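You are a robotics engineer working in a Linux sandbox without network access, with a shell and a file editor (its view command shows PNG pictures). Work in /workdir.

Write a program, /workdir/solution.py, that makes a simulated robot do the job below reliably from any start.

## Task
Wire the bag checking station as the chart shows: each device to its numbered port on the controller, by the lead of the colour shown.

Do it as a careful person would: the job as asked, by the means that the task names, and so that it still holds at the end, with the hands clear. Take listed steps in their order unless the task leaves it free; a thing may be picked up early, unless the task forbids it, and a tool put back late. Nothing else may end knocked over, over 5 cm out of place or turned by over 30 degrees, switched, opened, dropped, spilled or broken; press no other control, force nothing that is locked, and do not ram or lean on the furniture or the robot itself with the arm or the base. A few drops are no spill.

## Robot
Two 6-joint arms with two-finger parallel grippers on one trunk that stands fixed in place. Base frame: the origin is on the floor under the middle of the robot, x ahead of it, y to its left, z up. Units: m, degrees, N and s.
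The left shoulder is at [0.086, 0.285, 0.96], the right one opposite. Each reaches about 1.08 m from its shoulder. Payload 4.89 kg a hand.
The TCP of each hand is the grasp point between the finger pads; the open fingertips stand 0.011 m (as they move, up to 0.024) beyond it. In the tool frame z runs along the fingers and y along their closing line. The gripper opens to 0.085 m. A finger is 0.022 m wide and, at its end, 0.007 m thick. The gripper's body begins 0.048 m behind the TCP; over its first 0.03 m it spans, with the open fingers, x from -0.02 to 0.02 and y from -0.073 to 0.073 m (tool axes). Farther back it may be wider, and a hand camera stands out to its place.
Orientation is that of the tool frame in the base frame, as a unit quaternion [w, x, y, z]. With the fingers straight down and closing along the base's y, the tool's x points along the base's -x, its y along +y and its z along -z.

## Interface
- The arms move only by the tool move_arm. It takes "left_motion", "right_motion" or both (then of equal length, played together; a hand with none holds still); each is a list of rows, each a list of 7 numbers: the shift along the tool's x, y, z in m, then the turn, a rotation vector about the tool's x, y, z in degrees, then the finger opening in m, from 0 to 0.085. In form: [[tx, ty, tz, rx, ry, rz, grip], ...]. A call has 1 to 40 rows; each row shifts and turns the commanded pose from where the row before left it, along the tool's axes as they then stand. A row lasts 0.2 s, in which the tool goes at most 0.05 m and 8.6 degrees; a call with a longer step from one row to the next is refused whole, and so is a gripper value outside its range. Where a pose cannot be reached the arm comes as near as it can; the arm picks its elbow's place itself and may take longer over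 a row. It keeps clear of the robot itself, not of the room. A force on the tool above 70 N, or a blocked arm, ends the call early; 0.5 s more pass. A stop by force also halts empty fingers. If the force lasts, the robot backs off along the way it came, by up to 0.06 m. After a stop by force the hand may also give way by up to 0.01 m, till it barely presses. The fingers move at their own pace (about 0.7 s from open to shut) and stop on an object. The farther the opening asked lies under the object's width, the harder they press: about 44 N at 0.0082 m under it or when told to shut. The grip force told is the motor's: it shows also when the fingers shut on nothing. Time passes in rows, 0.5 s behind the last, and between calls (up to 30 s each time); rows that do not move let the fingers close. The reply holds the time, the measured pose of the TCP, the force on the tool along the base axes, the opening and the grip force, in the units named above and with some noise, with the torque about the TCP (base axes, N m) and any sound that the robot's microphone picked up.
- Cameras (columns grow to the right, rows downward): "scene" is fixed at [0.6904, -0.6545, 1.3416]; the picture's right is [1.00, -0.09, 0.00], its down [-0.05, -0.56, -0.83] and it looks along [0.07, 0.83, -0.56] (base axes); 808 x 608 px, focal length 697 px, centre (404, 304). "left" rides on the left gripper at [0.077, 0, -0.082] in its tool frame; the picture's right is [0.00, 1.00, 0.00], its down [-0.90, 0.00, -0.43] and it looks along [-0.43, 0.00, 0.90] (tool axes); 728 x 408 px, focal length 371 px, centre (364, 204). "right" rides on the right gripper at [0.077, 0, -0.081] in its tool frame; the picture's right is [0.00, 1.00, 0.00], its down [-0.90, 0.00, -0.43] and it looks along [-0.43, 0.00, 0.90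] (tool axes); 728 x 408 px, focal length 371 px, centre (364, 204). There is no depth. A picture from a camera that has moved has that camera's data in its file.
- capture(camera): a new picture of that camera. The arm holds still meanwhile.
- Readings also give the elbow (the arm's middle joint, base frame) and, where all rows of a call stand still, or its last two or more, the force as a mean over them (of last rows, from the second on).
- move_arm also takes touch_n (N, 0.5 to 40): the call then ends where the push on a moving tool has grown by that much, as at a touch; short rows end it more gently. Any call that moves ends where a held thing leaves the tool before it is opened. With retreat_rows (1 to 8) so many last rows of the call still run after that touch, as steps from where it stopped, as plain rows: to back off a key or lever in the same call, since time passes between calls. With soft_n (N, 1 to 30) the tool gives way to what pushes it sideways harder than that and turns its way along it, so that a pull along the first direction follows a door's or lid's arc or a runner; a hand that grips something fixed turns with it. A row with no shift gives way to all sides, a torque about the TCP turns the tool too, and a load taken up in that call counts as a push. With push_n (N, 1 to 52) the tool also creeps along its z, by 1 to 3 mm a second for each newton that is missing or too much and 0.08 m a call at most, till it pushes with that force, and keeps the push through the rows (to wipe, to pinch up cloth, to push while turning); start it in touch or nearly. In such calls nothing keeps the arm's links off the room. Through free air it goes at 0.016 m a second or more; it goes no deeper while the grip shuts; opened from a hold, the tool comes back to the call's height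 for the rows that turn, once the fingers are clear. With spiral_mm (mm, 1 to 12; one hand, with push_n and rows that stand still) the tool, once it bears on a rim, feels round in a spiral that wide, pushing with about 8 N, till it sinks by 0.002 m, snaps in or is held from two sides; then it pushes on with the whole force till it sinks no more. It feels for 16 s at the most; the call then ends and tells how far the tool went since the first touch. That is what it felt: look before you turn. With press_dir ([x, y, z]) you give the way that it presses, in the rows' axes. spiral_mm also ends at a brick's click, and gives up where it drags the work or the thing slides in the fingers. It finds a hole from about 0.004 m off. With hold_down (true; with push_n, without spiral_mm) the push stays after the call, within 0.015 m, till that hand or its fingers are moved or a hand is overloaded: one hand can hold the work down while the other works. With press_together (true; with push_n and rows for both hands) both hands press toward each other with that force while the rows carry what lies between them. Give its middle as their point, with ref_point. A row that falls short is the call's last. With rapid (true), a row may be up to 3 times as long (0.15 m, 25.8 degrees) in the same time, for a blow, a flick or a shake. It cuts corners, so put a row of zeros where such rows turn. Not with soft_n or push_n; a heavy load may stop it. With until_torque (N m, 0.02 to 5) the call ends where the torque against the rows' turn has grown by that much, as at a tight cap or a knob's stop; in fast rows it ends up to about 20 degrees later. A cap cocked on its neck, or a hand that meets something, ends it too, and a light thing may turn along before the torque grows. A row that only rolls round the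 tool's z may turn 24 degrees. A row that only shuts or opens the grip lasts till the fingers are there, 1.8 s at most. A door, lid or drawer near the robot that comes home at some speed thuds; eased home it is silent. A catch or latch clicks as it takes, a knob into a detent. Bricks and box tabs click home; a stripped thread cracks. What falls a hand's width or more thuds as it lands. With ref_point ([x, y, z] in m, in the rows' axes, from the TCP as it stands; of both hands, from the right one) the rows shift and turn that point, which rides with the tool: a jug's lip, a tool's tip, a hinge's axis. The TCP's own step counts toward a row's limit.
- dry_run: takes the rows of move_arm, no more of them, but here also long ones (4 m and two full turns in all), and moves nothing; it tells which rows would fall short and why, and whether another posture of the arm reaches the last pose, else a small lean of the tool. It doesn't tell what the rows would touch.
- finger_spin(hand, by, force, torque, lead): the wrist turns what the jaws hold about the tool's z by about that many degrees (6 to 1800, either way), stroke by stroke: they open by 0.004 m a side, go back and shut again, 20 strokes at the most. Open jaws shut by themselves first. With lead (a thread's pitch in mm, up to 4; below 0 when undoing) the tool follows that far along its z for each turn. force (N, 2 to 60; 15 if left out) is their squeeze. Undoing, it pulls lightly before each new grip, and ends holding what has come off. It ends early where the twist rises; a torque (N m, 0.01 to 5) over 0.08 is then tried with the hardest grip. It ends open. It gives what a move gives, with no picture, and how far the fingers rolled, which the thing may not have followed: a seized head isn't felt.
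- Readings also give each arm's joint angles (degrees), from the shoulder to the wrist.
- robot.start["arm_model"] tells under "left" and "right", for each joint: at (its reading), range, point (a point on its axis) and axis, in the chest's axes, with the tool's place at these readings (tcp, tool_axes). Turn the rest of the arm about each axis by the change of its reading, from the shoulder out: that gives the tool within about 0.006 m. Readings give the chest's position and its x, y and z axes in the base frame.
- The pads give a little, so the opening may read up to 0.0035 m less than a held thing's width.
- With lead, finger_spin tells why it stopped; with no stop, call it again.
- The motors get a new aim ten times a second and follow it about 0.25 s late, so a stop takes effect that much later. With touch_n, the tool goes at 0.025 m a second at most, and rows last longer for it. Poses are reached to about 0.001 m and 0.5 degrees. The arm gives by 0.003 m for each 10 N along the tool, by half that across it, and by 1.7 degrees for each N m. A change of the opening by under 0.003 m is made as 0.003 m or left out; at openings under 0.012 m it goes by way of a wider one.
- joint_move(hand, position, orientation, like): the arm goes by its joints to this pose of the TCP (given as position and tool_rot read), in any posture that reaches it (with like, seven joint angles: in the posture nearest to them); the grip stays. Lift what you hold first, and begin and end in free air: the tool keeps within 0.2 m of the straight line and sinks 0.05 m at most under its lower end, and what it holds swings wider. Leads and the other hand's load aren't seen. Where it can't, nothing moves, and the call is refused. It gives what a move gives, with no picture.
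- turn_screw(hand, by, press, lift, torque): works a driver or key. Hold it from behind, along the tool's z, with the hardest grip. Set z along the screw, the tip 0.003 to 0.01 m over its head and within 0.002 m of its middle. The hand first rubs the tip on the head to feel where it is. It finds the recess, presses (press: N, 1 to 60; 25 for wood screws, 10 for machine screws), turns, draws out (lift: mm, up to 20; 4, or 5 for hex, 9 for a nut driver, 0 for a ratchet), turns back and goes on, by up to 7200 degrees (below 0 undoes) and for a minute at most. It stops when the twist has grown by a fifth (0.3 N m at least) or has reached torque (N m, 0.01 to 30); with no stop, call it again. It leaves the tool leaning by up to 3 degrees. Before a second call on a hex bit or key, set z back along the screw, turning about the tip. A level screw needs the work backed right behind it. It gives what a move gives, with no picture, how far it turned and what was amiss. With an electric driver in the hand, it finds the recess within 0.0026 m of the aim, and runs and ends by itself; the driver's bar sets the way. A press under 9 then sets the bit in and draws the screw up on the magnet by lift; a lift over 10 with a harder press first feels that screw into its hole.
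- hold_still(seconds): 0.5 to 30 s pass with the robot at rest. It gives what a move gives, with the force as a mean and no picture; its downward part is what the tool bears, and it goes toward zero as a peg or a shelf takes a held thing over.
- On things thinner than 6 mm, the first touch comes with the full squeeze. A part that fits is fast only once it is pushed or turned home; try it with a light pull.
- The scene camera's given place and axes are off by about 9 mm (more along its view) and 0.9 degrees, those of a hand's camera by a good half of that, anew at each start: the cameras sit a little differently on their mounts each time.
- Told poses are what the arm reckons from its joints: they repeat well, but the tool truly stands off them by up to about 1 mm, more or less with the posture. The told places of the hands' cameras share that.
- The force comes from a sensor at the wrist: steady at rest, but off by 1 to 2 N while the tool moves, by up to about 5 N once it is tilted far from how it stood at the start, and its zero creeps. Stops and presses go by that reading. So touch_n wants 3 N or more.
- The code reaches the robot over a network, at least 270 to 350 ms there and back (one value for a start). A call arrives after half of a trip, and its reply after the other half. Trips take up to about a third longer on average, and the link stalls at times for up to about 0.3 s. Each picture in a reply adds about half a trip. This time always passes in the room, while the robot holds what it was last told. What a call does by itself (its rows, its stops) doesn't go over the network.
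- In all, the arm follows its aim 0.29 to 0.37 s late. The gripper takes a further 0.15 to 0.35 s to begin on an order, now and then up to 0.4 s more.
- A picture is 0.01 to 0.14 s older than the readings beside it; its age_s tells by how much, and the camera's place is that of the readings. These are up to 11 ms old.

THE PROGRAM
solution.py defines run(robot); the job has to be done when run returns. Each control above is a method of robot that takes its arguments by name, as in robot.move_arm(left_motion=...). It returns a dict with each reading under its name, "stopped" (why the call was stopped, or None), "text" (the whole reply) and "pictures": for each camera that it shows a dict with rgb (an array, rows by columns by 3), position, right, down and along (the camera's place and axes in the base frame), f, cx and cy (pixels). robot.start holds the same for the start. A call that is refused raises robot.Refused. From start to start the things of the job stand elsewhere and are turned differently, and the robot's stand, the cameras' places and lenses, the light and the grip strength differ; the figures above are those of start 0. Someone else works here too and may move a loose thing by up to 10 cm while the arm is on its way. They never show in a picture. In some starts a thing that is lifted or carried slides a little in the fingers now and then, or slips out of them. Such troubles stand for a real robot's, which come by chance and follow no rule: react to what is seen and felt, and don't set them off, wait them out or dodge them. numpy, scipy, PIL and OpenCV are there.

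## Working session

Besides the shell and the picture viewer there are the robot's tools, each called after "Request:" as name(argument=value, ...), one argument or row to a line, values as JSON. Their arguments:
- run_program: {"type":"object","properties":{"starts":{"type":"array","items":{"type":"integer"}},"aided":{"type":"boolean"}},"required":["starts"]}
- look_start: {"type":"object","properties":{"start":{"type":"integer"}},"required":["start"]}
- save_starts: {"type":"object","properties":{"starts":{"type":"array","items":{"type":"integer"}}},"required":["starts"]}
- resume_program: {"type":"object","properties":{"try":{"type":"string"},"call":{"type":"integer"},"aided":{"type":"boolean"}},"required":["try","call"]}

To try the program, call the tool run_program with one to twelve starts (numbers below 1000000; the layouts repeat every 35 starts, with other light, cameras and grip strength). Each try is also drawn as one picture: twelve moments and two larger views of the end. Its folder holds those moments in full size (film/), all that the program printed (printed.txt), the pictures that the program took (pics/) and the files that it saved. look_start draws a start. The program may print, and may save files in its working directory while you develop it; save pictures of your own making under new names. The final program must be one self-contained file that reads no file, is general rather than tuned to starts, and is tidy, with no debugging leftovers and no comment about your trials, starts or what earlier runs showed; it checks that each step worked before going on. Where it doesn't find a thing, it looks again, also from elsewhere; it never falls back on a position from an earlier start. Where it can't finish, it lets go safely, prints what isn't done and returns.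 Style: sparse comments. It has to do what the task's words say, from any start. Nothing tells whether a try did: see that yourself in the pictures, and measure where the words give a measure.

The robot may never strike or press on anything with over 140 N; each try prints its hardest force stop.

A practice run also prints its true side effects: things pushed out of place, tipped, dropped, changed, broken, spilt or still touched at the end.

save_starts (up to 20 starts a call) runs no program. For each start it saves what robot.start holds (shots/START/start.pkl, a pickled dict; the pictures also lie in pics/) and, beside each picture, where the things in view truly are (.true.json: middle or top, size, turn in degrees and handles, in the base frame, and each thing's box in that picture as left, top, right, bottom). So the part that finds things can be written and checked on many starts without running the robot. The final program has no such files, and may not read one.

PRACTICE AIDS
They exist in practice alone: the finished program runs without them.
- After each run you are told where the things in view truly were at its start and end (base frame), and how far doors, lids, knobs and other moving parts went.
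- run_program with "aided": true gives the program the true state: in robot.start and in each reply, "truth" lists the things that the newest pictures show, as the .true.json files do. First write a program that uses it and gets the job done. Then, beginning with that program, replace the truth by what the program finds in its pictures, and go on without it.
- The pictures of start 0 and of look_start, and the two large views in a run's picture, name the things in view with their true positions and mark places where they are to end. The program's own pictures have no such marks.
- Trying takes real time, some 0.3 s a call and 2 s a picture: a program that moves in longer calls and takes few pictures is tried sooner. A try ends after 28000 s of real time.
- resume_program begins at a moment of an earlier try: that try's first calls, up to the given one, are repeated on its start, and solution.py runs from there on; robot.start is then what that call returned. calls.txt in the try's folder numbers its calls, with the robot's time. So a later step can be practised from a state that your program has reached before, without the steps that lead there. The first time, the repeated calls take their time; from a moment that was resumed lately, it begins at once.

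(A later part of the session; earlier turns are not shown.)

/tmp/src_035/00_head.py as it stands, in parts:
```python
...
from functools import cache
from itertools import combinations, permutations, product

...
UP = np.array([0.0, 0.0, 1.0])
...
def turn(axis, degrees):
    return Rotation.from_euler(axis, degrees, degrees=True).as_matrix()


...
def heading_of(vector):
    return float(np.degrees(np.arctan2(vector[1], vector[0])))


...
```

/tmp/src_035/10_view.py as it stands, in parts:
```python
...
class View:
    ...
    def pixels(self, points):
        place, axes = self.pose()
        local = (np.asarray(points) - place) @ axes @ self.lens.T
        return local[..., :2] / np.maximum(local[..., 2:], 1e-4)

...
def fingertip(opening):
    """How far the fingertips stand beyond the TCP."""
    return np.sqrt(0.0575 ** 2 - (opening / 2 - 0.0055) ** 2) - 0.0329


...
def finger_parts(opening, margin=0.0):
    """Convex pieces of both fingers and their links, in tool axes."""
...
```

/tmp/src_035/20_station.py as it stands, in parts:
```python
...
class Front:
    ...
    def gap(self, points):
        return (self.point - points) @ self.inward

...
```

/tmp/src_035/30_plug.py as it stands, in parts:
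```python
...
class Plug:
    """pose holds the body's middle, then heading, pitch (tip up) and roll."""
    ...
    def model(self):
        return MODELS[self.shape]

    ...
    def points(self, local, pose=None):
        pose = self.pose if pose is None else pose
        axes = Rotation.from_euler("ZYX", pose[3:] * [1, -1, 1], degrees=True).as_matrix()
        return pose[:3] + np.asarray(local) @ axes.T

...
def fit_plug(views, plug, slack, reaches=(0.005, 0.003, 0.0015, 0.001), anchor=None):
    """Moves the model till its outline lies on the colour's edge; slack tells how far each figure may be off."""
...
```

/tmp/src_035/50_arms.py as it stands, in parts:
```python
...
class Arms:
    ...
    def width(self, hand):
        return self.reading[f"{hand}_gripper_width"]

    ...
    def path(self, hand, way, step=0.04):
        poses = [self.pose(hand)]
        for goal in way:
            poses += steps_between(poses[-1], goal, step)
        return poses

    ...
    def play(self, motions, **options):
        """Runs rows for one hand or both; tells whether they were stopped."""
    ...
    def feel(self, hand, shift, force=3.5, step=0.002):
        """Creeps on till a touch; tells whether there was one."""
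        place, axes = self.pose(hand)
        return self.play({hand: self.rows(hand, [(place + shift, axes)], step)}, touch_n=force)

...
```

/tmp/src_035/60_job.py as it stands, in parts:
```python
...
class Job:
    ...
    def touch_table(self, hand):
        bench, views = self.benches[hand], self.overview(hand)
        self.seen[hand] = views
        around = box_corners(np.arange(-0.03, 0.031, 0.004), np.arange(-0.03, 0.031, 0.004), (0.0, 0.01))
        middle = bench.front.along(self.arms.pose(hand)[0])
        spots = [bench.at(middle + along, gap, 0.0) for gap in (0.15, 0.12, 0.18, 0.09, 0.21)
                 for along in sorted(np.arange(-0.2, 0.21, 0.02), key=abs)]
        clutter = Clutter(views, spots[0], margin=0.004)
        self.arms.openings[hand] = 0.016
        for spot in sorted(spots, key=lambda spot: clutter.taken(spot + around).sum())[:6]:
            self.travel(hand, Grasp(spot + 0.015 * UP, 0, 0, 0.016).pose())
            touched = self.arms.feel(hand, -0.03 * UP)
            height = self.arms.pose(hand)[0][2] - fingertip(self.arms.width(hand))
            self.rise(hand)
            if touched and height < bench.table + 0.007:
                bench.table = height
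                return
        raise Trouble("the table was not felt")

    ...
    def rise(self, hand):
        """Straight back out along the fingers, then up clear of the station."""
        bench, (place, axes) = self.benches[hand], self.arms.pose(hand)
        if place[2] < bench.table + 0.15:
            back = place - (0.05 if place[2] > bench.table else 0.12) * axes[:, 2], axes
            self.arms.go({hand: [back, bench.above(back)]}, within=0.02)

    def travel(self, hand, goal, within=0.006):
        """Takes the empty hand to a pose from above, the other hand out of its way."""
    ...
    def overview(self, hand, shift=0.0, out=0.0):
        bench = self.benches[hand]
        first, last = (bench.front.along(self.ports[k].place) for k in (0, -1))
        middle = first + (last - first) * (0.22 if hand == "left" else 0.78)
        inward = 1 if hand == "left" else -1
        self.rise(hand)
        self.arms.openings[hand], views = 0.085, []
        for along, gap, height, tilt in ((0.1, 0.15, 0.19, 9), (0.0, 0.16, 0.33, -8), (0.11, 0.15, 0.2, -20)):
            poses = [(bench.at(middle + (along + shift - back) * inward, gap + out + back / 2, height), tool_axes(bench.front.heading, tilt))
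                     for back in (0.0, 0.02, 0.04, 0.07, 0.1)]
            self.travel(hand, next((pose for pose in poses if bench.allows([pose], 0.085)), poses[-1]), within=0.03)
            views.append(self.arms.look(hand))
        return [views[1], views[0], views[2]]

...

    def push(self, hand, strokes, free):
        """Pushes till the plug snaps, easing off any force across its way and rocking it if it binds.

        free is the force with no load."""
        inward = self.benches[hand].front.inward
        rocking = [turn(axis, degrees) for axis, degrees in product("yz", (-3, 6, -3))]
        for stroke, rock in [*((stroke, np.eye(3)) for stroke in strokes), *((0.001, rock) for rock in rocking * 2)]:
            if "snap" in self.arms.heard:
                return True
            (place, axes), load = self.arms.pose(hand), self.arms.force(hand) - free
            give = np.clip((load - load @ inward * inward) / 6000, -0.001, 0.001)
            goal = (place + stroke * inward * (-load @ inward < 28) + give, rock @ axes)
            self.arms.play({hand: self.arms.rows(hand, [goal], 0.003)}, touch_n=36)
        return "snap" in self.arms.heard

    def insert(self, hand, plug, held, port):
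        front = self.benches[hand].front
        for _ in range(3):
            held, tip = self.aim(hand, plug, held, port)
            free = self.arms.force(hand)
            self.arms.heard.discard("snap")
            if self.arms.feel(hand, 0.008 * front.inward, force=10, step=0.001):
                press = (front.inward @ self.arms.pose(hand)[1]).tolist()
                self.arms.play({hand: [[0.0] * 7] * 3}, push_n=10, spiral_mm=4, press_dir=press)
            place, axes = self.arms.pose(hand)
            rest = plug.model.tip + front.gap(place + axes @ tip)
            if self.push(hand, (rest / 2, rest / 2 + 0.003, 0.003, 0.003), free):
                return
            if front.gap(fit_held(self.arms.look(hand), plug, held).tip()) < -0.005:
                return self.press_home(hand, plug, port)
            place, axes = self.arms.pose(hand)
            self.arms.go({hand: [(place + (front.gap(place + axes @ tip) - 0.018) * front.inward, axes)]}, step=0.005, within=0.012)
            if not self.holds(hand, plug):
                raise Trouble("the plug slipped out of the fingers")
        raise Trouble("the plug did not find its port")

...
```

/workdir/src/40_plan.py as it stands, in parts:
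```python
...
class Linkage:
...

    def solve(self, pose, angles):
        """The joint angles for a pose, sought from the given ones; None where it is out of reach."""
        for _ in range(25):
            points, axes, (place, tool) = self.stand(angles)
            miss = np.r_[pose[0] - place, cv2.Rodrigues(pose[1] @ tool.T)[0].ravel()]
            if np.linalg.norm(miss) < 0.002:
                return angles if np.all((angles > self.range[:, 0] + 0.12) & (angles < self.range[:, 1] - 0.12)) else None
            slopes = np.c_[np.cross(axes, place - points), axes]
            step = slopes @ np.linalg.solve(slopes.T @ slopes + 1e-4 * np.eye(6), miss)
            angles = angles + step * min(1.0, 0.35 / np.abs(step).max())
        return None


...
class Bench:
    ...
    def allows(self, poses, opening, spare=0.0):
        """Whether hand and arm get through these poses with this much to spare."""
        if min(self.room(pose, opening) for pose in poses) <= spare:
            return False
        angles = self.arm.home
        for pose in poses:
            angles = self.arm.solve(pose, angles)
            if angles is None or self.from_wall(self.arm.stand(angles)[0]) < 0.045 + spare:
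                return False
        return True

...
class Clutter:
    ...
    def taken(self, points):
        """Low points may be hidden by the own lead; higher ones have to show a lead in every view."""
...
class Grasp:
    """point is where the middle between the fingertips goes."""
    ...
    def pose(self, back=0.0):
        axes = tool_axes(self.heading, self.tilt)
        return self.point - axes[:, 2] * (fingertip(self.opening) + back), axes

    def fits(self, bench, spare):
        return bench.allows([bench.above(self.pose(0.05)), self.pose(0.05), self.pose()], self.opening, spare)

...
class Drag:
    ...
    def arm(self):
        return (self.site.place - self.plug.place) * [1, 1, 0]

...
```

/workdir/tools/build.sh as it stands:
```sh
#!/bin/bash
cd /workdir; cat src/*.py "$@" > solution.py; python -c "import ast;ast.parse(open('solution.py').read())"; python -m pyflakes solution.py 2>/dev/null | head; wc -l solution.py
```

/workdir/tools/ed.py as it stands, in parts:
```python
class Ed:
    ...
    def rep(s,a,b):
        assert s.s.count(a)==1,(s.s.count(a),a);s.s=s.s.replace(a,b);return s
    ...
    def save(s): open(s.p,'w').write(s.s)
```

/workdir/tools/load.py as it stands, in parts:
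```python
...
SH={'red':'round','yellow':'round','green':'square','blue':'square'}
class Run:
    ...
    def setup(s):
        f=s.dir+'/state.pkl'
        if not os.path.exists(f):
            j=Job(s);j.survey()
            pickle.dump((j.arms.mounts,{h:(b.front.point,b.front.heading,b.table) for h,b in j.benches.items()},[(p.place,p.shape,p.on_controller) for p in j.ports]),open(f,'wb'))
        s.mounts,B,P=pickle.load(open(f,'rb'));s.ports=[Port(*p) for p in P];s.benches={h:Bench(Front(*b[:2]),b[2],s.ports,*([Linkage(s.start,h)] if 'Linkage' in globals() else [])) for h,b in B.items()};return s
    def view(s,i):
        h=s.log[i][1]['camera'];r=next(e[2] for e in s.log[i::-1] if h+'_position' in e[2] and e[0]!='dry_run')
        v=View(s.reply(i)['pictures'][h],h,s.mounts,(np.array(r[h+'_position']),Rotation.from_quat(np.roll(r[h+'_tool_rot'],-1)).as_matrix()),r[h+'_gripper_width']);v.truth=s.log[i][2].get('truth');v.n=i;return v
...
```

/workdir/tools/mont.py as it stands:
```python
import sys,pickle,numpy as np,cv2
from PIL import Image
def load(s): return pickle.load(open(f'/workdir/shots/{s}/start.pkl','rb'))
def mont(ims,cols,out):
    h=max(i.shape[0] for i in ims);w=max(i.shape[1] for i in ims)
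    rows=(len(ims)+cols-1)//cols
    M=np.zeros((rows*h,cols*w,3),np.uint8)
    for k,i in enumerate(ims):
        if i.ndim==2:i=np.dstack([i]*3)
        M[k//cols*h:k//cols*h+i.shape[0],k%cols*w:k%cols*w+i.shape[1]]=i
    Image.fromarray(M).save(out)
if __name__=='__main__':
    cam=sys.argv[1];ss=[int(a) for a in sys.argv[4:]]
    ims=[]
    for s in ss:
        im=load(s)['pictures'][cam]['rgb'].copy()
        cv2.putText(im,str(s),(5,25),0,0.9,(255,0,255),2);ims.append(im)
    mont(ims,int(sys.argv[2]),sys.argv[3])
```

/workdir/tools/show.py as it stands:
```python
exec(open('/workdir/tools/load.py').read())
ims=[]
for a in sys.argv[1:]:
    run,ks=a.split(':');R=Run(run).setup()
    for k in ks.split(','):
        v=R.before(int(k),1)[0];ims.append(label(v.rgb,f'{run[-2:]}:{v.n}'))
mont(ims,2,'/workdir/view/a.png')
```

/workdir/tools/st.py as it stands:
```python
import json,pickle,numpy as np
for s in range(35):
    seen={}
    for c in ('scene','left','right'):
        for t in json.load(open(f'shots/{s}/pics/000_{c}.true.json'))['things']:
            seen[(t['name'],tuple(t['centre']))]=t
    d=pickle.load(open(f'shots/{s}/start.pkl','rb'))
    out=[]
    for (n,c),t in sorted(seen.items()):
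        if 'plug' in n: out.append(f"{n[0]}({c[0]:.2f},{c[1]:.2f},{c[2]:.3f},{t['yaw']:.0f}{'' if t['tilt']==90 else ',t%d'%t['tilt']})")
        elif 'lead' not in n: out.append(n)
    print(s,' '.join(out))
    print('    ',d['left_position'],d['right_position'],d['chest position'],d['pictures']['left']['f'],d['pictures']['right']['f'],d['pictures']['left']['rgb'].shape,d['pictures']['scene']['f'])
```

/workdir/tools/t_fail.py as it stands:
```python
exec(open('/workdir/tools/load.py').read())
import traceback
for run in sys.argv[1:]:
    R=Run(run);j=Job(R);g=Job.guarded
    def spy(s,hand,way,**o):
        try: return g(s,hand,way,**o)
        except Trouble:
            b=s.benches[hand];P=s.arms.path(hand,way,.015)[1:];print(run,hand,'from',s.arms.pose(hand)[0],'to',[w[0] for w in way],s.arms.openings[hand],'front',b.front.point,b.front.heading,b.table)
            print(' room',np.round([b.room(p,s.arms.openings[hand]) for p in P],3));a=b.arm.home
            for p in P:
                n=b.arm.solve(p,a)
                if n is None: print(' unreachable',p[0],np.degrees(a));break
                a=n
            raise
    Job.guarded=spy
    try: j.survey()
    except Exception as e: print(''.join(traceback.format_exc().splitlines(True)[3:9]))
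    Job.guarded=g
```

```bash
cd /workdir; sed -n '/^323 STEP blue/,/^389 STEP/p' runs/035_start190/trace.txt | cut -c1-150; cat dev/e13.py; grep -c PRESS_HOME runs/03[05678]*/trace.txt | grep -v ":0"
```

```text
323 STEP blue
329   find_plugs  -> b(0.6751,0.1835,0.7461 h-84 p1 r-2 f0.95) 
329   plan_grasp  -> G(0.675,0.185 h-84 t20 w0.032 c0) 
329 CONNECT left b(0.6751,0.1835,0.7461 h-84 p1 r-2 f0.95) P(0.1839,0.7768)
331   look_again  -> b(0.6757,0.1822,0.7460 h-84 p-4 r-0 f1.00) 
331   plan_grasp  -> G(0.676,0.184 h-84 t20 w0.032 c0) 
333   feel  -> True [0.6748 0.1921 0.765 ] F[1.2, 0.5, -0.1]
333   come_down  -> True 
335   grip left 0.0000 -> None (0.0161, 32.1)
337   fit_held  -> b(0.8430,0.1844,0.7743 h-0 p-0 r-0 f0.92) 
337   sight_port  -> [0.8852, 0.1838, 0.7771] 
339   feel  -> False [0.8508 0.1837 0.7983] F[-0.3, -0.2, -3.5]
340   play 36 [0.8532 0.1837 0.7982] [-5.3, 0.0, -2.3] None 
341   play 36 [0.8566 0.1837 0.7984] [-16.3, 1.0, -1.4] None 
342   play 36 [0.8577 0.1837 0.7986] [-22.6, 2.6, -0.5] None 
343   play 36 [0.8585 0.1837 0.7987] [-29.0, 0.5, -1.1] None 
344   play 36 [0.8618 0.1839 0.7971] [-18.2, -1.0, -5.2] snap 
345   grip left 0.0281 -> None (0.0279, 0.0)
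348   plug_in_port  -> r(0.8719,0.4539,0.7766 h0 p-1 r0 f0.99) 
348   stands_out left r(0.8718,0.4543,0.7767 h-0 p0 r0 f0.00) -> -0.0001 
350   plug_in_port  -> b(0.8719,0.3142,0.7767 h-0 p-1 r-0 f0.98) 
350   stands_out left b(0.8715,0.3140,0.7767 h-0 p0 r0 f0.00) -> -0.0004 
353   plug_in_port  -> b(0.8715,0.1837,0.7771 h-0 p-0 r-0 f0.99) 
353   stands_out left b(0.8712,0.1839,0.7771 h-0 p0 r0 f0.00) -> -0.0003 
356   plug_in_port  -> y(0.8706,0.1340,0.7771 h-0 p1 r-0 f0.99) 
356   stands_out left y(0.8711,0.1338,0.7771 h-0 p0 r0 f0.00) -> 0.0005 
358   plug_in_port  -> r(0.8700,0.0852,0.7771 h-3 p-0 r0 f1.00) 
358   stands_out left r(0.8710,0.0839,0.7771 h-0 p0 r0 f0.00) -> 0.0010 
361   plug_in_port  -> g(0.8685,0.0366,0.7772 h-1 p-1 r0 f0.99) 
361   stands_out right g(0.8707,0.0360,0.7773 h0 p0 r0 f0.00) -> 0.0022 
362 PRESS_HOME right g(0.8707,0.0360,0.7773 h0 p0 r0 f0.00) P(0.0360,0.7773)
363   grip right 0.0260 -> None (0.0255, 0.0)
365   grip right 0.0000 -> None (0.0035, 32.4)
366   play 36 [0.8298 0.0367 0.7961] [-8.7, -0.1, 0.5] None 
367   play 36 [0.8313 0.0373 0.7954] [-12.2, 0.5, 1.5] None 
368   play 36 [0.8326 0.0375 0.7954] [-18.9, -1.3, 2.6] None 
369   play 36 [0.8341 0.0374 0.7963] [-24.0, -1.6, 2.8] None 
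370   play 36 [0.8351 0.0376 0.7967] [-28.7, -3.0, 3.6] None 
371   play 36 [0.8354 0.0369 0.7966] [-28.7, -2.8, 3.4] None 
372   play 36 [0.835  0.0362 0.7974] [-28.5, -2.3, 2.4] None 
373   play 36 [0.8368 0.0363 0.7986] [-23.3, -1.6, 4.0] None 
374   play 36 [0.8364 0.0363 0.7982] [-27.1, -2.4, 2.5] None 
375   play 36 [0.8368 0.0365 0.7985] [-30.3, -0.9, 2.5] None 
376   play 36 [0.837  0.0356 0.7985] [-28.1, -2.9, 3.2] None 
377   play 36 [0.8371 0.0355 0.7989] [-26.5, -0.1, 1.4] None 
378   play 36 [0.8366 0.0356 0.7985] [-33.3, -1.7, 1.8] None 
379   play 36 [0.8383 0.0354 0.7999] [-26.8, -0.3, 3.1] None 
380   play 36 [0.8377 0.0353 0.7996] [-30.2, -0.3, 1.0] None 
381   play 36 [0.8377 0.0355 0.7999] [-30.2, 0.4, 0.9] None 
382   play 36 [0.8379 0.035  0.7999] [-30.6, -2.1, 1.5] None 
383   play 36 [0.8379 0.0351 0.7999] [-29.1, -0.3, 1.0] None 
384   grip right 0.0160 -> None (0.0156, 0.1)
387   plug_in_port  -> g(0.8706,0.0363,0.7773 h-0 p-1 r0 f0.99) 
387   stands_out right g(0.8707,0.0360,0.7773 h0 p0 r0 f0.00) -> 0.0001 
389   plug_in_port  -> g(0.8705,-0.0934,0.7770 h-0 p-1 r0 f0.99) 
389   stands_out right g(0.8707,-0.0936,0.7771 h0 p0 r0 f0.00) -> 0.0002 
389 STEP yellow

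def run(robot):
    job = restore(robot, SEATED); lead = job.leads[LEAD]
    pickle.dump((job.arms.mounts, {h: (b.front.point, b.front.heading, b.table) for h, b in job.benches.items()}, [(p.place, p.shape, p.on_controller) for p in job.ports]), open('state.pkl', 'wb'))
    for _ in range(4):
        if not lead.open_ports or not job.attempt(job.step, lead): break
    job.finish()
runs/035_start190/trace.txt:1
runs/038_start224/trace.txt:1
```

```bash
cd /workdir; cat > tools/t_held.py <<'E'
exec(open('/workdir/tools/load.py').read())
ims=[]
for a in sys.argv[1:]:
    run,n,col=a.split(':');R=Run(run).setup();v=R.view(int(n));place,axes=v.tool;im=v.rgb.copy()
    heading=heading_of(axes[:,1])-90
    for slide in (0,.006,-.006):
        g=Plug(col,SH[col],np.r_[place+[.0115+slide,0,-.0215],heading,0,0]);f=fit_plug([v],g,[.003,.002,.003,1,6,1],reaches=(.004,.002,.001,.001))
        print(a,slide,(f.place-place)*1e3,f.pose[3:],f.fit)
        if slide==0:
            for p,c in ((g,(255,0,0)),(f,(0,0,255))): cv2.polylines(im,[cv2.convexHull((v.pixels(p.points(p.model.body))*16).astype(np.int32))],True,c,1,shift=4)
    for part in finger_parts(v.opening)[::4]: cv2.polylines(im,[cv2.convexHull((v.pixels(place+part@axes.T)*16).astype(np.int32))],True,(0,255,0),1,shift=4)
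    ims.append(cv2.resize(im[150:408,240:490],None,fx=2.5,fy=2.5))
mont(ims,2,'/workdir/view/a.png')
E
python tools/t_held.py 038_start224:57:yellow 038_start224:459:yellow 038_start224:125:yellow 038_start224:356:green
```

```text
038_start224:57:yellow 0 [ 14.161    1.9183 -22.1952] [-0.2578  3.4718 -0.0616] 0.8843270373419161
038_start224:57:yellow 0.006 [ 16.9199   2.1867 -24.064 ] [-0.2488  5.782  -0.0616] 0.9310965832592816
038_start224:57:yellow -0.006 [ 11.1712   1.6338 -20.1237] [-0.2034  0.9151 -0.0823] 0.8308677670750312
038_start224:459:yellow 0 [ 14.8011   2.3091 -21.0955] [-0.0138 -7.581  -0.0011] 0.9204299108770605
038_start224:459:yellow 0.006 [ 17.4775   2.5869 -22.8965] [-0.0018 -5.7932 -0.0245] 0.937577442330992
038_start224:459:yellow -0.006 [ 12.3642   2.0956 -19.4871] [ 0.0278 -8.9426  0.0073] 0.887518762076553
038_start224:125:yellow 0 [ 11.9317  -0.6323 -21.9662] [ 0.1881  2.8487 -0.0026] 0.8476652144461244
038_start224:125:yellow 0.006 [ 14.301   -0.6976 -23.4438] [ 0.2725  4.7027 -0.0409] 0.8572210752944258
038_start224:125:yellow -0.006 [  8.8923  -0.5836 -19.9623] [ 0.2342  0.0143 -0.0188] 0.8497401258174431
038_start224:356:green 0 [ 11.8129   1.7236 -22.2236] [0.2792 1.9044 0.1593] 0.9713041587286794
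038_start224:356:green 0.006 [ 13.8316   1.9166 -23.5882] [-0.067   3.3877  0.0262] 0.9661438761784782
038_start224:356:green -0.006 [  9.9294   1.5392 -20.8987] [0.4826 0.2349 0.3474] 0.9620163529106838
```

View /workdir/view/a.png

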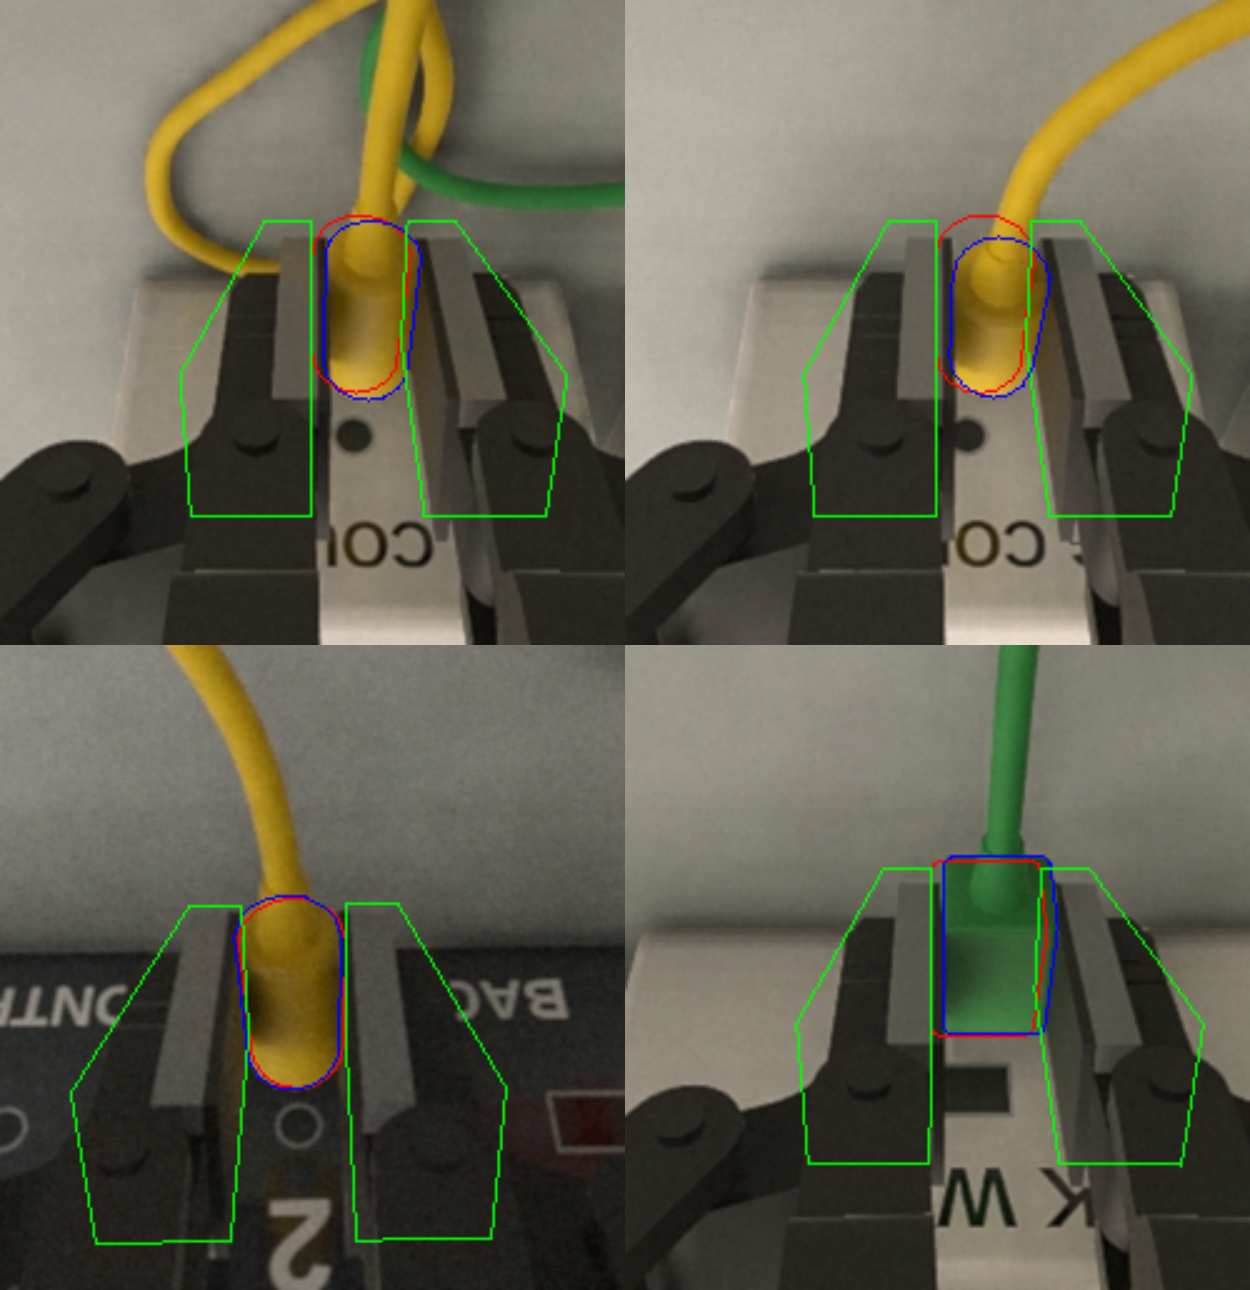

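```bash
cd /workdir; python - <<'E'
import sys; sys.path.insert(0,'tools')
from ed import Ed
e=Ed('src/40_plan.py')
e.rep('''    def solve(self, pose, angles):
        """The joint angles for a pose, sought from the given ones; None where it is out of reach."""''','''    def solve(self, pose, angles, margin=0.12):
        """The joint angles for a pose, sought from the given ones; None where it is out of reach."""''')
e.rep('''angles > self.range[:, 0] + 0.12) & (angles < self.range[:, 1] - 0.12)''','''angles > self.range[:, 0] + margin) & (angles < self.range[:, 1] - margin)''')
e.rep('''            angles = self.arm.solve(pose, angles)
''','''            angles = self.arm.solve(pose, angles) if spare else self.arm.solve(pose, angles, margin=-0.03)
''')
e.save()
e=Ed('src/60_job.py')
e.rep('''        for spot in sorted(spots, key=lambda spot: clutter.taken(spot + around).sum())[:6]:
            self.travel(hand, Grasp(spot + 0.015 * UP, 0, 0, 0.016).pose())
            touched = self.arms.feel(hand, -0.03 * UP)
            height = self.arms.pose(hand)[0][2] - fingertip(self.arms.width(hand))
            self.rise(hand)
            if touched and height < bench.table + 0.007:
                bench.table = height
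                return
''','''        probes = (Grasp(spot + 0.015 * UP, 0, 0, 0.016) for spot in sorted(spots, key=lambda spot: clutter.taken(spot + around).sum()))
        for probe in islice((probe for probe in probes if probe.fits(bench, 0.005)), 6):
            with suppress(Trouble):
                self.travel(hand, probe.pose())
                touched = self.arms.feel(hand, -0.03 * UP)
                height = self.arms.pose(hand)[0][2] - fingertip(self.arms.width(hand))
                self.rise(hand)
                if touched and height < bench.table + 0.007:
                    bench.table = height
                    return
''')
e.rep('''if bench.allows([pose], 0.085)), poses[-1])''','''if bench.allows([pose], 0.085, 0.005)), poses[-1])''')
e.rep('''    def push(self, hand, strokes, free):
        """Pushes till the plug snaps, easing off any force across its way and rocking it if it binds.

        free is the force with no load."""
        inward = self.benches[hand].front.inward
        rocking = [turn(axis, degrees) for axis, degrees in product("yz", (-3, 6, -3))]
        for stroke, rock in [*((stroke, np.eye(3)) for stroke in strokes), *((0.001, rock) for rock in rocking * 2)]:
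''','''    def push(self, hand, strokes, free, rockings=2):
        """Pushes till the plug snaps, easing off any force across its way and rocking it if it binds.

        free is the force with no load."""
        inward = self.benches[hand].front.inward
        rocking = [turn(axis, degrees) for axis, degrees in product("yz", (-3, 6, -3))]
        for stroke, rock in [*((stroke, np.eye(3)) for stroke in strokes), *((0.001, rock) for rock in rocking * rockings)]:
''')
e.rep('''            if self.arms.feel(hand, 0.008 * front.inward, force=10, step=0.001):
                press = (front.inward @ self.arms.pose(hand)[1]).tolist()
                self.arms.play({hand: [[0.0] * 7] * 3}, push_n=10, spiral_mm=4, press_dir=press)
            place, axes = self.arms.pose(hand)
            rest = plug.model.tip + front.gap(place + axes @ tip)
            if self.push(hand, (rest / 2, rest / 2 + 0.003, 0.003, 0.003), free):
                return
''','''            on_rim = self.arms.feel(hand, 0.008 * front.inward, force=10, step=0.001)
            place, axes = self.arms.pose(hand)
            rest = plug.model.tip + front.gap(place + axes @ tip)
            if not on_rim and self.push(hand, (rest / 2, rest / 2 + 0.003, 0.003), free, rockings=0):
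                return
            self.arms.play({hand: [[0.0] * 7] * 3}, push_n=10, spiral_mm=4, press_dir=(front.inward @ axes).tolist())
            if self.push(hand, [0.003] * 4, free):
                return
''')
e.save()
e=Ed('src/00_head.py')
e.rep('import combinations, permutations','import combinations, islice, permutations')
e.save()
E
tools/res.sh 038_start224 "" 1; python tools/t_fail.py 038_start212 2>&1 | tail -5
```

```text
1894 solution.py
    self.touch_table(hand)
    ~~~~~~~~~~~~~~~~^^^^^^
  File "/workdir/src/60_job.py", line 105, in touch_table
    bench, views = self.benches[hand], self.overview(hand)
```

Request:
resume_program(
  try="038_start224",
  call=43,
)

```text
start 224: the program ran to its end; ended at 192 s after 46 calls; force stops 0; side effects: none; picture: runs/039_start224/film.png
truly, at the start (base frame, m): blue lead middle [0.74, 0.445, 0.743]; blue plug middle [0.661, 0.334, 0.747], turned 155.0 degrees; blue plug middle [0.704, 0.313, 0.747], turned 155.0 degrees; yellow lead middle [0.772, -0.046, 0.743]; yellow plug middle [0.68, 0.094, 0.747], turned 28.0 degrees; yellow plug middle [0.712, 0.102, 0.747], turned 25.0 degrees; red lead middle [0.83, 0.463, 0.743]; red plug middle [0.763, 0.312, 0.747], turned 164.0 degrees; red plug middle [0.81, 0.299, 0.747], turned 164.0 degrees; green lead middle [0.826, -0.031, 0.744]; green plug middle [0.818, 0.105, 0.747], turned -2.0 degrees; green plug middle [0.861, 0.102, 0.747], turned -7.0 degrees
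truly, at the end (base frame, m): blue lead middle [0.74, 0.445, 0.743]; blue plug middle [0.704, 0.313, 0.747], turned 155.0 degrees; yellow lead middle [0.783, 0.023, 0.772]; yellow plug middle [0.871, 0.235, 0.778], turned -90.0 degrees; yellow plug middle [0.87, -0.135, 0.779], turned -90.0 degrees; red lead middle [0.83, 0.463, 0.743]; red plug middle [0.763, 0.312, 0.747], turned 164.0 degrees; red plug middle [0.81, 0.299, 0.747], turned 164.0 degrees; green lead middle [0.815, 0.091, 0.745]; green plug middle [0.845, 0.234, 0.747], turned -18.0 degrees; green plug middle [0.874, 0.198, 0.747], turned -9.0 degrees; cracked wheel middle [0.771, -0.54, 0.824], turned -90.0 degrees
Not done: the blue lead is not home in the controller's port 1
Not done: the blue lead is not home in its device
Not done: the yellow lead is not home in the controller's port 2
Not done: the yellow lead is not home in its device
Not done: the red lead is not home in the controller's port 3
Not done: the red lead is not home in its device
Not done: the green lead is not home in the controller's port 4
Not done: the green lead is not home in its device
```

```bash
cd /workdir; cut -c1-170 runs/039_start224/trace.txt | head -40; python tools/t_fail.py 038_start212 2>&1 | head -5; python - <<'E'
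import pickle
L=pickle.load(open('/workdir/runs/039_start224/log.pkl','rb'))
for n,k,r in L:
    if 'spiral_mm' in k: print(r['text'][:900])
E
```

```text
  0 STEP yellow
  6   find_plugs  -> y(0.6812,0.0968,0.7472 h118 p-2 r0 f0.95) y(0.7130,0.1044,0.7472 h115 p-2 r-0 f0.93) 
  6   plan_grasp  -> G(0.714,0.103 h115 t20 w0.030 c0) 
  6   plan_grasp  -> None 
  6 CONNECT right y(0.7130,0.1044,0.7472 h115 p-2 r-0 f0.93) P(-0.1331,0.7784)
  8   look_again  -> y(0.7123,0.1040,0.7470 h115 p-1 r-0 f0.99) 
  8   plan_grasp  -> G(0.713,0.102 h115 t20 w0.030 c0) 
 10   feel  -> True [0.7159 0.0959 0.7666] F[-0.5, 0.0, 1.3]
 10   come_down  -> True 
 12   grip right 0.0000 -> None (0.014, 23.9)
 14   fit_held  -> y(0.8490,-0.1307,0.7763 h0 p-0 r-0 f0.88) 
 14   sight_port  -> [0.8858, -0.1319, 0.7784] 
 16   feel  -> False [ 0.8538 -0.1337  0.8021] F[-0.8, 0.4, -0.5]
 17   play 36 [ 0.854  -0.1335  0.8014] [-5.4, -0.4, -0.6] None 
 18   play 36 [ 0.8582 -0.1342  0.7999] [-10.2, -1.7, -2.5] None 
 19   play 36 [ 0.8597 -0.1341  0.8001] [-15.6, -1.7, -0.5] None 
 20   play spiral [ 0.8619 -0.1342  0.8003] [-7.6, -0.4, -5.2] None 
 21   play 36 [ 0.8632 -0.1344  0.8005] [-12.2, -1.3, -3.2] snap 
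 22   grip right 0.0260 -> None (0.0255, 0.1)
 23 STEP yellow
 29   find_plugs  -> y(0.6957,0.0657,0.7473 h119 p0 r0 f0.92) 
 29   plan_grasp  -> G(0.697,0.064 h119 t20 w0.030 c0) 
 29 CONNECT left y(0.6957,0.0657,0.7473 h119 p0 r0 f0.92) P(0.2339,0.7767)
 32   look_again  -> y(0.6936,0.0627,0.7463 h119 p-1 r0 f0.98) 
 32   plan_grasp  -> G(0.695,0.061 h119 t20 w0.030 c0) 
 34   feel  -> True [0.6989 0.0539 0.7658] F[0.3, 0.7, 1.2]
 34   come_down  -> True 
 36   grip left 0.0000 -> None (0.014, 23.8)
 38   fit_held  -> y(0.8432,0.2330,0.7767 h0 p0 r0 f0.84) 
 38   sight_port  -> [0.8839, 0.2341, 0.7769] 
 40   feel  -> False [0.8527 0.2346 0.7975] F[-5.4, -1.2, 0.0]
 41   play 36 [0.8545 0.2343 0.7976] [-9.0, 0.2, 0.4] None 
 42   play 36 [0.8603 0.2343 0.7976] [-12.2, 0.7, 1.4] snap 
 43   grip left 0.0260 -> None (0.0255, 0.1)
 46 END t 191.6 cpu 1.7
         ~~~~~~~~^^
  File "/workdir/src/60_job.py", line 78, in survey
    self.touch_table(hand)
    ~~~~~~~~~~~~~~~~^^^^^^
  File "/workdir/src/60_job.py", line 105, in touch_table
t: 129.0
left_position: [0.5498, 0.4003, 1.02]
left_tool_rot: [0.0, -0.002, 1.0, 0.0]
left_wrist_force: [0.1, 0.1, -0.4]
left_mean force: [0.03, 0.05, -0.27]
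left_ft_torque: [-0.02, 0.01, 0.01]
left_gripper_width: 0.0161
left_gripper_force: 0.1
left_joint angles: [-13.6, 0.0, 0.0, 108.3, 108.2, 90.0, -13.4]
left_elbow: [0.061, 0.4131, 1.3852]
right_position: [0.8619, -0.1342, 0.8003]
right_tool_rot: [0.168, -0.002, 0.986, -0.002]
right_wrist_force: [-7.6, -0.4, -5.2]
right_mean force: [-7.87, -0.05, -0.82]
right_ft_torque: [-0.03, 0.19, -0.04]
right_gripper_width: 0.014
right_gripper_force: 23.9
right_joint angles: [11.7, 53.7, 0.0, 69.6, 142.3, 94.0, 10.9]
right_elbow: [0.394, -0.344, 1.212]
right joints allow a turn about the tool's z of: [160.0, -180.0]
the right tool went since the first touch: [0.0021, -0.0001, 0.0002]
chest position: [0.0001, 0.0001, 0.9601]
chest axes: [[1.0, 0.0,
```

```bash
cd /workdir; cat > dev/off.py <<'E'

_fh = fit_held
def fit_held(view, plug, held):
    p = _fh(view, plug, held)
    if view.pose()[0][0] < 0.765: p.pose[:3] += [0.005, 0, -0.0035]
    return p
E
tools/build.sh dev/st.py dev/e13.py dev/off.py dev/hook.py
```

```text
1900 solution.py
```

Request:
resume_program(
  try="038_start224",
  call=43,
)

```text
start 224: the program ran to its end; ended at 214 s after 51 calls; force stops 0; side effects: none; picture: runs/040_start224/film.png
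truly, at the start (base frame, m): blue lead middle [0.74, 0.445, 0.743]; blue plug middle [0.661, 0.334, 0.747], turned 155.0 degrees; blue plug middle [0.704, 0.313, 0.747], turned 155.0 degrees; yellow lead middle [0.772, -0.046, 0.743]; yellow plug middle [0.68, 0.094, 0.747], turned 28.0 degrees; yellow plug middle [0.712, 0.102, 0.747], turned 25.0 degrees; red lead middle [0.83, 0.463, 0.743]; red plug middle [0.763, 0.312, 0.747], turned 164.0 degrees; red plug middle [0.81, 0.299, 0.747], turned 164.0 degrees; green lead middle [0.826, -0.031, 0.744]; green plug middle [0.818, 0.105, 0.747], turned -2.0 degrees; green plug middle [0.861, 0.102, 0.747], turned -7.0 degrees
truly, at the end (base frame, m): blue lead middle [0.74, 0.445, 0.743]; blue plug middle [0.661, 0.334, 0.747], turned 155.0 degrees; blue plug middle [0.704, 0.313, 0.747], turned 155.0 degrees; yellow lead middle [0.785, 0.025, 0.771]; yellow plug middle [0.87, 0.235, 0.779], turned -89.0 degrees; yellow plug middle [0.871, -0.134, 0.778], turned -92.0 degrees; red lead middle [0.83, 0.463, 0.743]; red plug middle [0.763, 0.312, 0.747], turned 164.0 degrees; red plug middle [0.81, 0.299, 0.747], turned 164.0 degrees; green lead middle [0.803, 0.091, 0.745]; green plug middle [0.844, 0.227, 0.747], turned -27.0 degrees; green plug middle [0.87, 0.2, 0.747], turned -15.0 degrees; cracked wheel middle [0.771, -0.54, 0.824], turned -90.0 degrees
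Not done: the blue lead is not home in the controller's port 1
Not done: the blue lead is not home in its device
Not done: the yellow lead is not home in the controller's port 2
Not done: the yellow lead is not home in its device
Not done: the red lead is not home in the controller's port 3
Not done: the red lead is not home in its device
Not done: the green lead is not home in the controller's port 4
Not done: the green lead is not home in its device
```

```bash
cd /workdir; cut -c1-150 runs/040_start224/trace.txt | grep -v "plan_grasp\|look_ag\|come_d" | head -90
```

```text
  0 STEP yellow
  6   find_plugs  -> y(0.6812,0.0968,0.7472 h118 p-2 r0 f0.95) y(0.7130,0.1044,0.7472 h115 p-2 r-0 f0.94) 
  6 CONNECT right y(0.7130,0.1044,0.7472 h115 p-2 r-0 f0.94) P(-0.1331,0.7784)
 10   feel  -> True [0.7168 0.095  0.7665] F[0.3, 0.2, 1.4]
 12   grip right 0.0000 -> None (0.014, 23.4)
 14   fit_held  -> y(0.8555,-0.1313,0.7713 h0 p0 r-0 f0.88) 
 14   sight_port  -> [0.8858, -0.1319, 0.7786] 
 16   feel  -> False [ 0.8449 -0.1338  0.8062] F[-0.3, 0.8, -0.7]
 17   play 36 [ 0.8484 -0.1336  0.8058] [0.0, 0.6, -0.6] None 
 18   play 36 [ 0.8529 -0.1334  0.806 ] [-6.8, -0.6, 0.5] None 
 19   play 36 [ 0.8532 -0.1334  0.8061] [-13.0, -0.7, 2.0] None 
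 20   play spiral [ 0.8583 -0.1329  0.7984] [-6.3, -11.4, -6.2] None 
 21   play 36 [ 0.8585 -0.1331  0.799 ] [-14.7, -11.9, -3.5] None 
 22   play 36 [ 0.8629 -0.1333  0.7992] [-12.9, -10.1, -3.0] snap 
 23   grip right 0.0260 -> None (0.026, 0.0)
 24 STEP yellow
 30   find_plugs  -> y(0.6968,0.0652,0.7472 h118 p-1 r0 f0.93) 
 30 CONNECT left y(0.6968,0.0652,0.7472 h118 p-1 r0 f0.93) P(0.2339,0.7767)
 35   feel  -> True [0.7002 0.0534 0.7657] F[0.8, 0.9, 0.7]
 37   grip left 0.0000 -> None (0.014, 24.1)
 39   fit_held  -> y(0.8488,0.2331,0.7731 h-0 p-0 r-0 f0.85) 
 39   sight_port  -> [0.8839, 0.2342, 0.777] 
 41   feel  -> False [0.8497 0.2346 0.8012] F[-0.1, -0.7, 0.3]
 42   play 36 [0.8506 0.2343 0.8008] [-4.0, -1.3, -0.2] None 
 43   play 36 [0.8543 0.2346 0.7996] [-8.0, -1.0, -2.3] None 
 44   play 36 [0.8558 0.2345 0.7998] [-14.9, -0.8, -0.6] None 
 45   play spiral [0.8571 0.2347 0.7983] [-6.3, -8.1, 0.1] None 
 46   play 36 [0.8572 0.2347 0.7984] [-16.3, -5.7, 1.5] None 
 47   play 36 [0.8626 0.2346 0.7976] [-9.8, -3.6, -1.2] snap 
 48   grip left 0.0260 -> None (0.0255, 0.0)
 51 END t 214.0 cpu 1.9
```

```bash
cd /workdir; grep -v "feel\|come_down\|look_again\|sight_port\|play 36\|plug_in_port\|fit_held\|cord_off\|stands_out" runs/038_start198/trace.txt | cut -c1-150 | sed -n '3,140p' | grep -v "grip\|plan_grasp"
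```

```text
 45 LEADS [(1, 'blue', 'P(0.2361,0.7781) P(0.3663,0.7781)'), (2, 'yellow', 'P(0.1861,0.7780) P(-0.1859,0.7771)'), (3, 'red', 'P(0.1359,0.7780) P(0.506
 45   find_plugs  -> b(0.6490,0.2485,0.7474 h-58 p8 r-4 f0.94) b(0.6902,0.2732,0.7474 h-60 p5 r-1 f0.90) 
 45   find_plugs  -> y(0.7259,0.1171,0.7464 h89 p-3 r-0 f0.92) y(0.6761,0.1163,0.7464 h93 p-2 r0 f0.92) 
 45   find_plugs  -> r(0.8507,0.2894,0.7474 h-76 p3 r0 f0.95) r(0.8043,0.2766,0.7474 h-74 p1 r0 f0.93) 
 45   best  -> D(s0.070 G(0.827,0.373 h-72 t30 w0.016 c0) swing60 draw0.12 -> r(0.7343,0.3186,0.7474 h-15 p0 r0 f0.00)) 
 45   find_plugs  -> g(0.8143,0.0181,0.7463 h84 p2 r-5 f0.93) g(0.7644,0.0193,0.7463 h88 p-1 r-3 f0.91) 
 45   order  -> yellow red blue green 
 45 STEP yellow
 51   find_plugs  -> y(0.7258,0.1171,0.7463 h89 p-5 r0 f0.97) y(0.6762,0.1163,0.7463 h93 p-4 r0 f0.97) 
 51 CONNECT right y(0.7258,0.1171,0.7463 h89 p-5 r0 f0.97) P(-0.1859,0.7771)
 65 STEP yellow
 71   find_plugs  -> y(0.6782,0.0378,0.7463 h68 p0 r-0 f0.96) 
 71 CONNECT left y(0.6782,0.0378,0.7463 h68 p0 r-0 f0.96) P(0.1861,0.7780)
 87 STEP red
 93   find_plugs  -> r(0.8506,0.2893,0.7474 h-75 p1 r0 f0.94) r(0.8042,0.2765,0.7474 h-74 p-0 r0 f0.93) 
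 93   best  -> D(s0.070 G(0.827,0.373 h-72 t30 w0.016 c0) swing60 draw0.12 -> r(0.7342,0.3186,0.7474 h-14 p0 r0 f0.00)) 
101 STEP red
107   find_plugs  -> r(0.7632,0.2868,0.7474 h-40 p-2 r0 f0.59) r(0.7601,0.3062,0.7475 h-27 p-2 r-0 f0.44) 
107   best  -> L(G(0.774,0.278 h-40 t15 w0.023 c61) swing-16 draw0 -> r(0.7482,0.2568,0.7474 h-56 p0 r0 f0.00)) 
112   !! lift the fingers did not get the plug
114 STEP red
120   find_plugs  -> r(0.7635,0.2879,0.7475 h-41 p-3 r0 f0.55) r(0.7665,0.3037,0.7475 h-44 p1 r-0 f0.53) 
120   best  -> D(s0.100 G(0.680,0.394 h-54 t0 w0.016 c0) swing-45 draw0.05 -> r(0.7675,0.3537,0.7475 h-90 p0 r0 f0.00)) 
128 STEP red
134   find_plugs  -> r(0.7547,0.3060,0.7474 h-81 p2 r0 f0.93) r(0.7610,0.3512,0.7474 h-102 p0 r0 f0.66) 
134   best  -> L(G(0.764,0.365 h78 t15 w0.023 c78) swing19 draw0 -> r(0.7910,0.3512,0.7474 h-83 p0 r0 f0.00)) 
142 STEP red
148   find_plugs  -> r(0.7907,0.3506,0.7474 h-87 p2 r0 f0.94) r(0.7480,0.3079,0.7474 h-85 p2 r-0 f0.93) 
148 CONNECT left r(0.7480,0.3079,0.7474 h-85 p2 r-0 f0.93) P(0.1359,0.7780)
163 STEP red
169   find_plugs  -> r(0.8564,0.3054,0.7475 h-6 p-3 r0 f0.91) 
169 CONNECT left r(0.8564,0.3054,0.7475 h-6 p-3 r0 f0.91) P(0.5064,0.7781)
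183 STEP blue
189   find_plugs  -> b(0.6935,0.2763,0.7474 h-53 p-2 r0 f0.53) b(0.6763,0.2718,0.7474 h-51 p8 r-3 f0.48) 
189   best  -> D(s0.090 G(0.629,0.373 h-60 t0 w0.016 c0) swing-45 draw0.03 -> b(0.6993,0.3058,0.7474 h-100 p0 r0 f0.00)) 
197 STEP blue
203   find_plugs  -> b(0.7061,0.3001,0.7474 h-102 p5 r2 f0.80) b(0.6873,0.2789,0.7475 h-88 p1 r1 f0.49) 
203   best  -> L(G(0.709,0.314 h78 t15 w0.025 c63) swing17 draw0 -> b(0.7361,0.2851,0.7474 h-86 p0 r0 f0.00)) 
211 STEP blue
217   find_plugs  -> b(0.7358,0.2845,0.7473 h-85 p2 r4 f0.90) b(0.6870,0.2796,0.7474 h-88 p1 r1 f0.59) 
217 CONNECT left b(0.7358,0.2845,0.7473 h-85 p2 r4 f0.90) P(0.3663,0.7781)
231 STEP blue
237   find_plugs  -> b(0.6879,0.2808,0.7474 h-89 p5 r2 f0.57) 
237   best  -> D(s0.020 G(0.686,0.325 h-86 t0 w0.016 c0) swing-30 draw0.07 -> b(0.7207,0.3427,0.7474 h-119 p0 r0 f0.00)) 
245 STEP blue
251   find_plugs  -> b(0.7258,0.3357,0.7474 h-100 p-1 r3 f0.93) 
251 CONNECT left b(0.7258,0.3357,0.7474 h-100 p-1 r3 f0.93) P(0.2361,0.7781)
265 STEP green
272   find_plugs  -> g(0.8142,0.0181,0.7463 h85 p3 r-4 f0.95) g(0.7643,0.0193,0.7463 h88 p-1 r-4 f0.92) 
272 CONNECT right g(0.7643,0.0193,0.7463 h88 p-1 r-4 f0.92) P(0.0859,0.7780)
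287 STEP green
293   find_plugs  -> g(0.8632,0.0740,0.7464 h-138 p1 r4 f0.53) 
293   best  -> None 
293   !! step no way to take a plug was found
312 STEP green
319   find_plugs  -> g(0.8631,0.0742,0.7463 h-137 p-1 r3 f0.53) 
319   best  -> None 
319   !! step no way to take a plug was found
338 STEP green
345   find_plugs  -> g(0.8632,0.0741,0.7463 h-137 p-0 r4 f0.51) 
345   best  -> None 
345   !! step no way to take a plug was found
364 STEP green
371   find_plugs  -> g(0.8631,0.0742,0.7464 h43 p1 r-5 f0.48) 
371   best  -> D(s0.030 G(0.824,0.039 h38 t0 w0.016 c0) swing0 draw0.07 -> g(0.8114,0.0271,0.7464 h43 p0 r0 f0.00)) 
379 STEP green
385   find_plugs  -> g(0.8414,0.0211,0.7463 h28 p-3 r-2 f0.92) 
385 CONNECT right g(0.8414,0.0211,0.7463 h28 p-3 r-2 f0.92) P(-0.0458,0.7771)
426 END t 851.7 cpu 27.0
```

```bash
cd /workdir; python tools/show.py 038_start198:270,289,291,293,383,385
```

```text
(no output)
```

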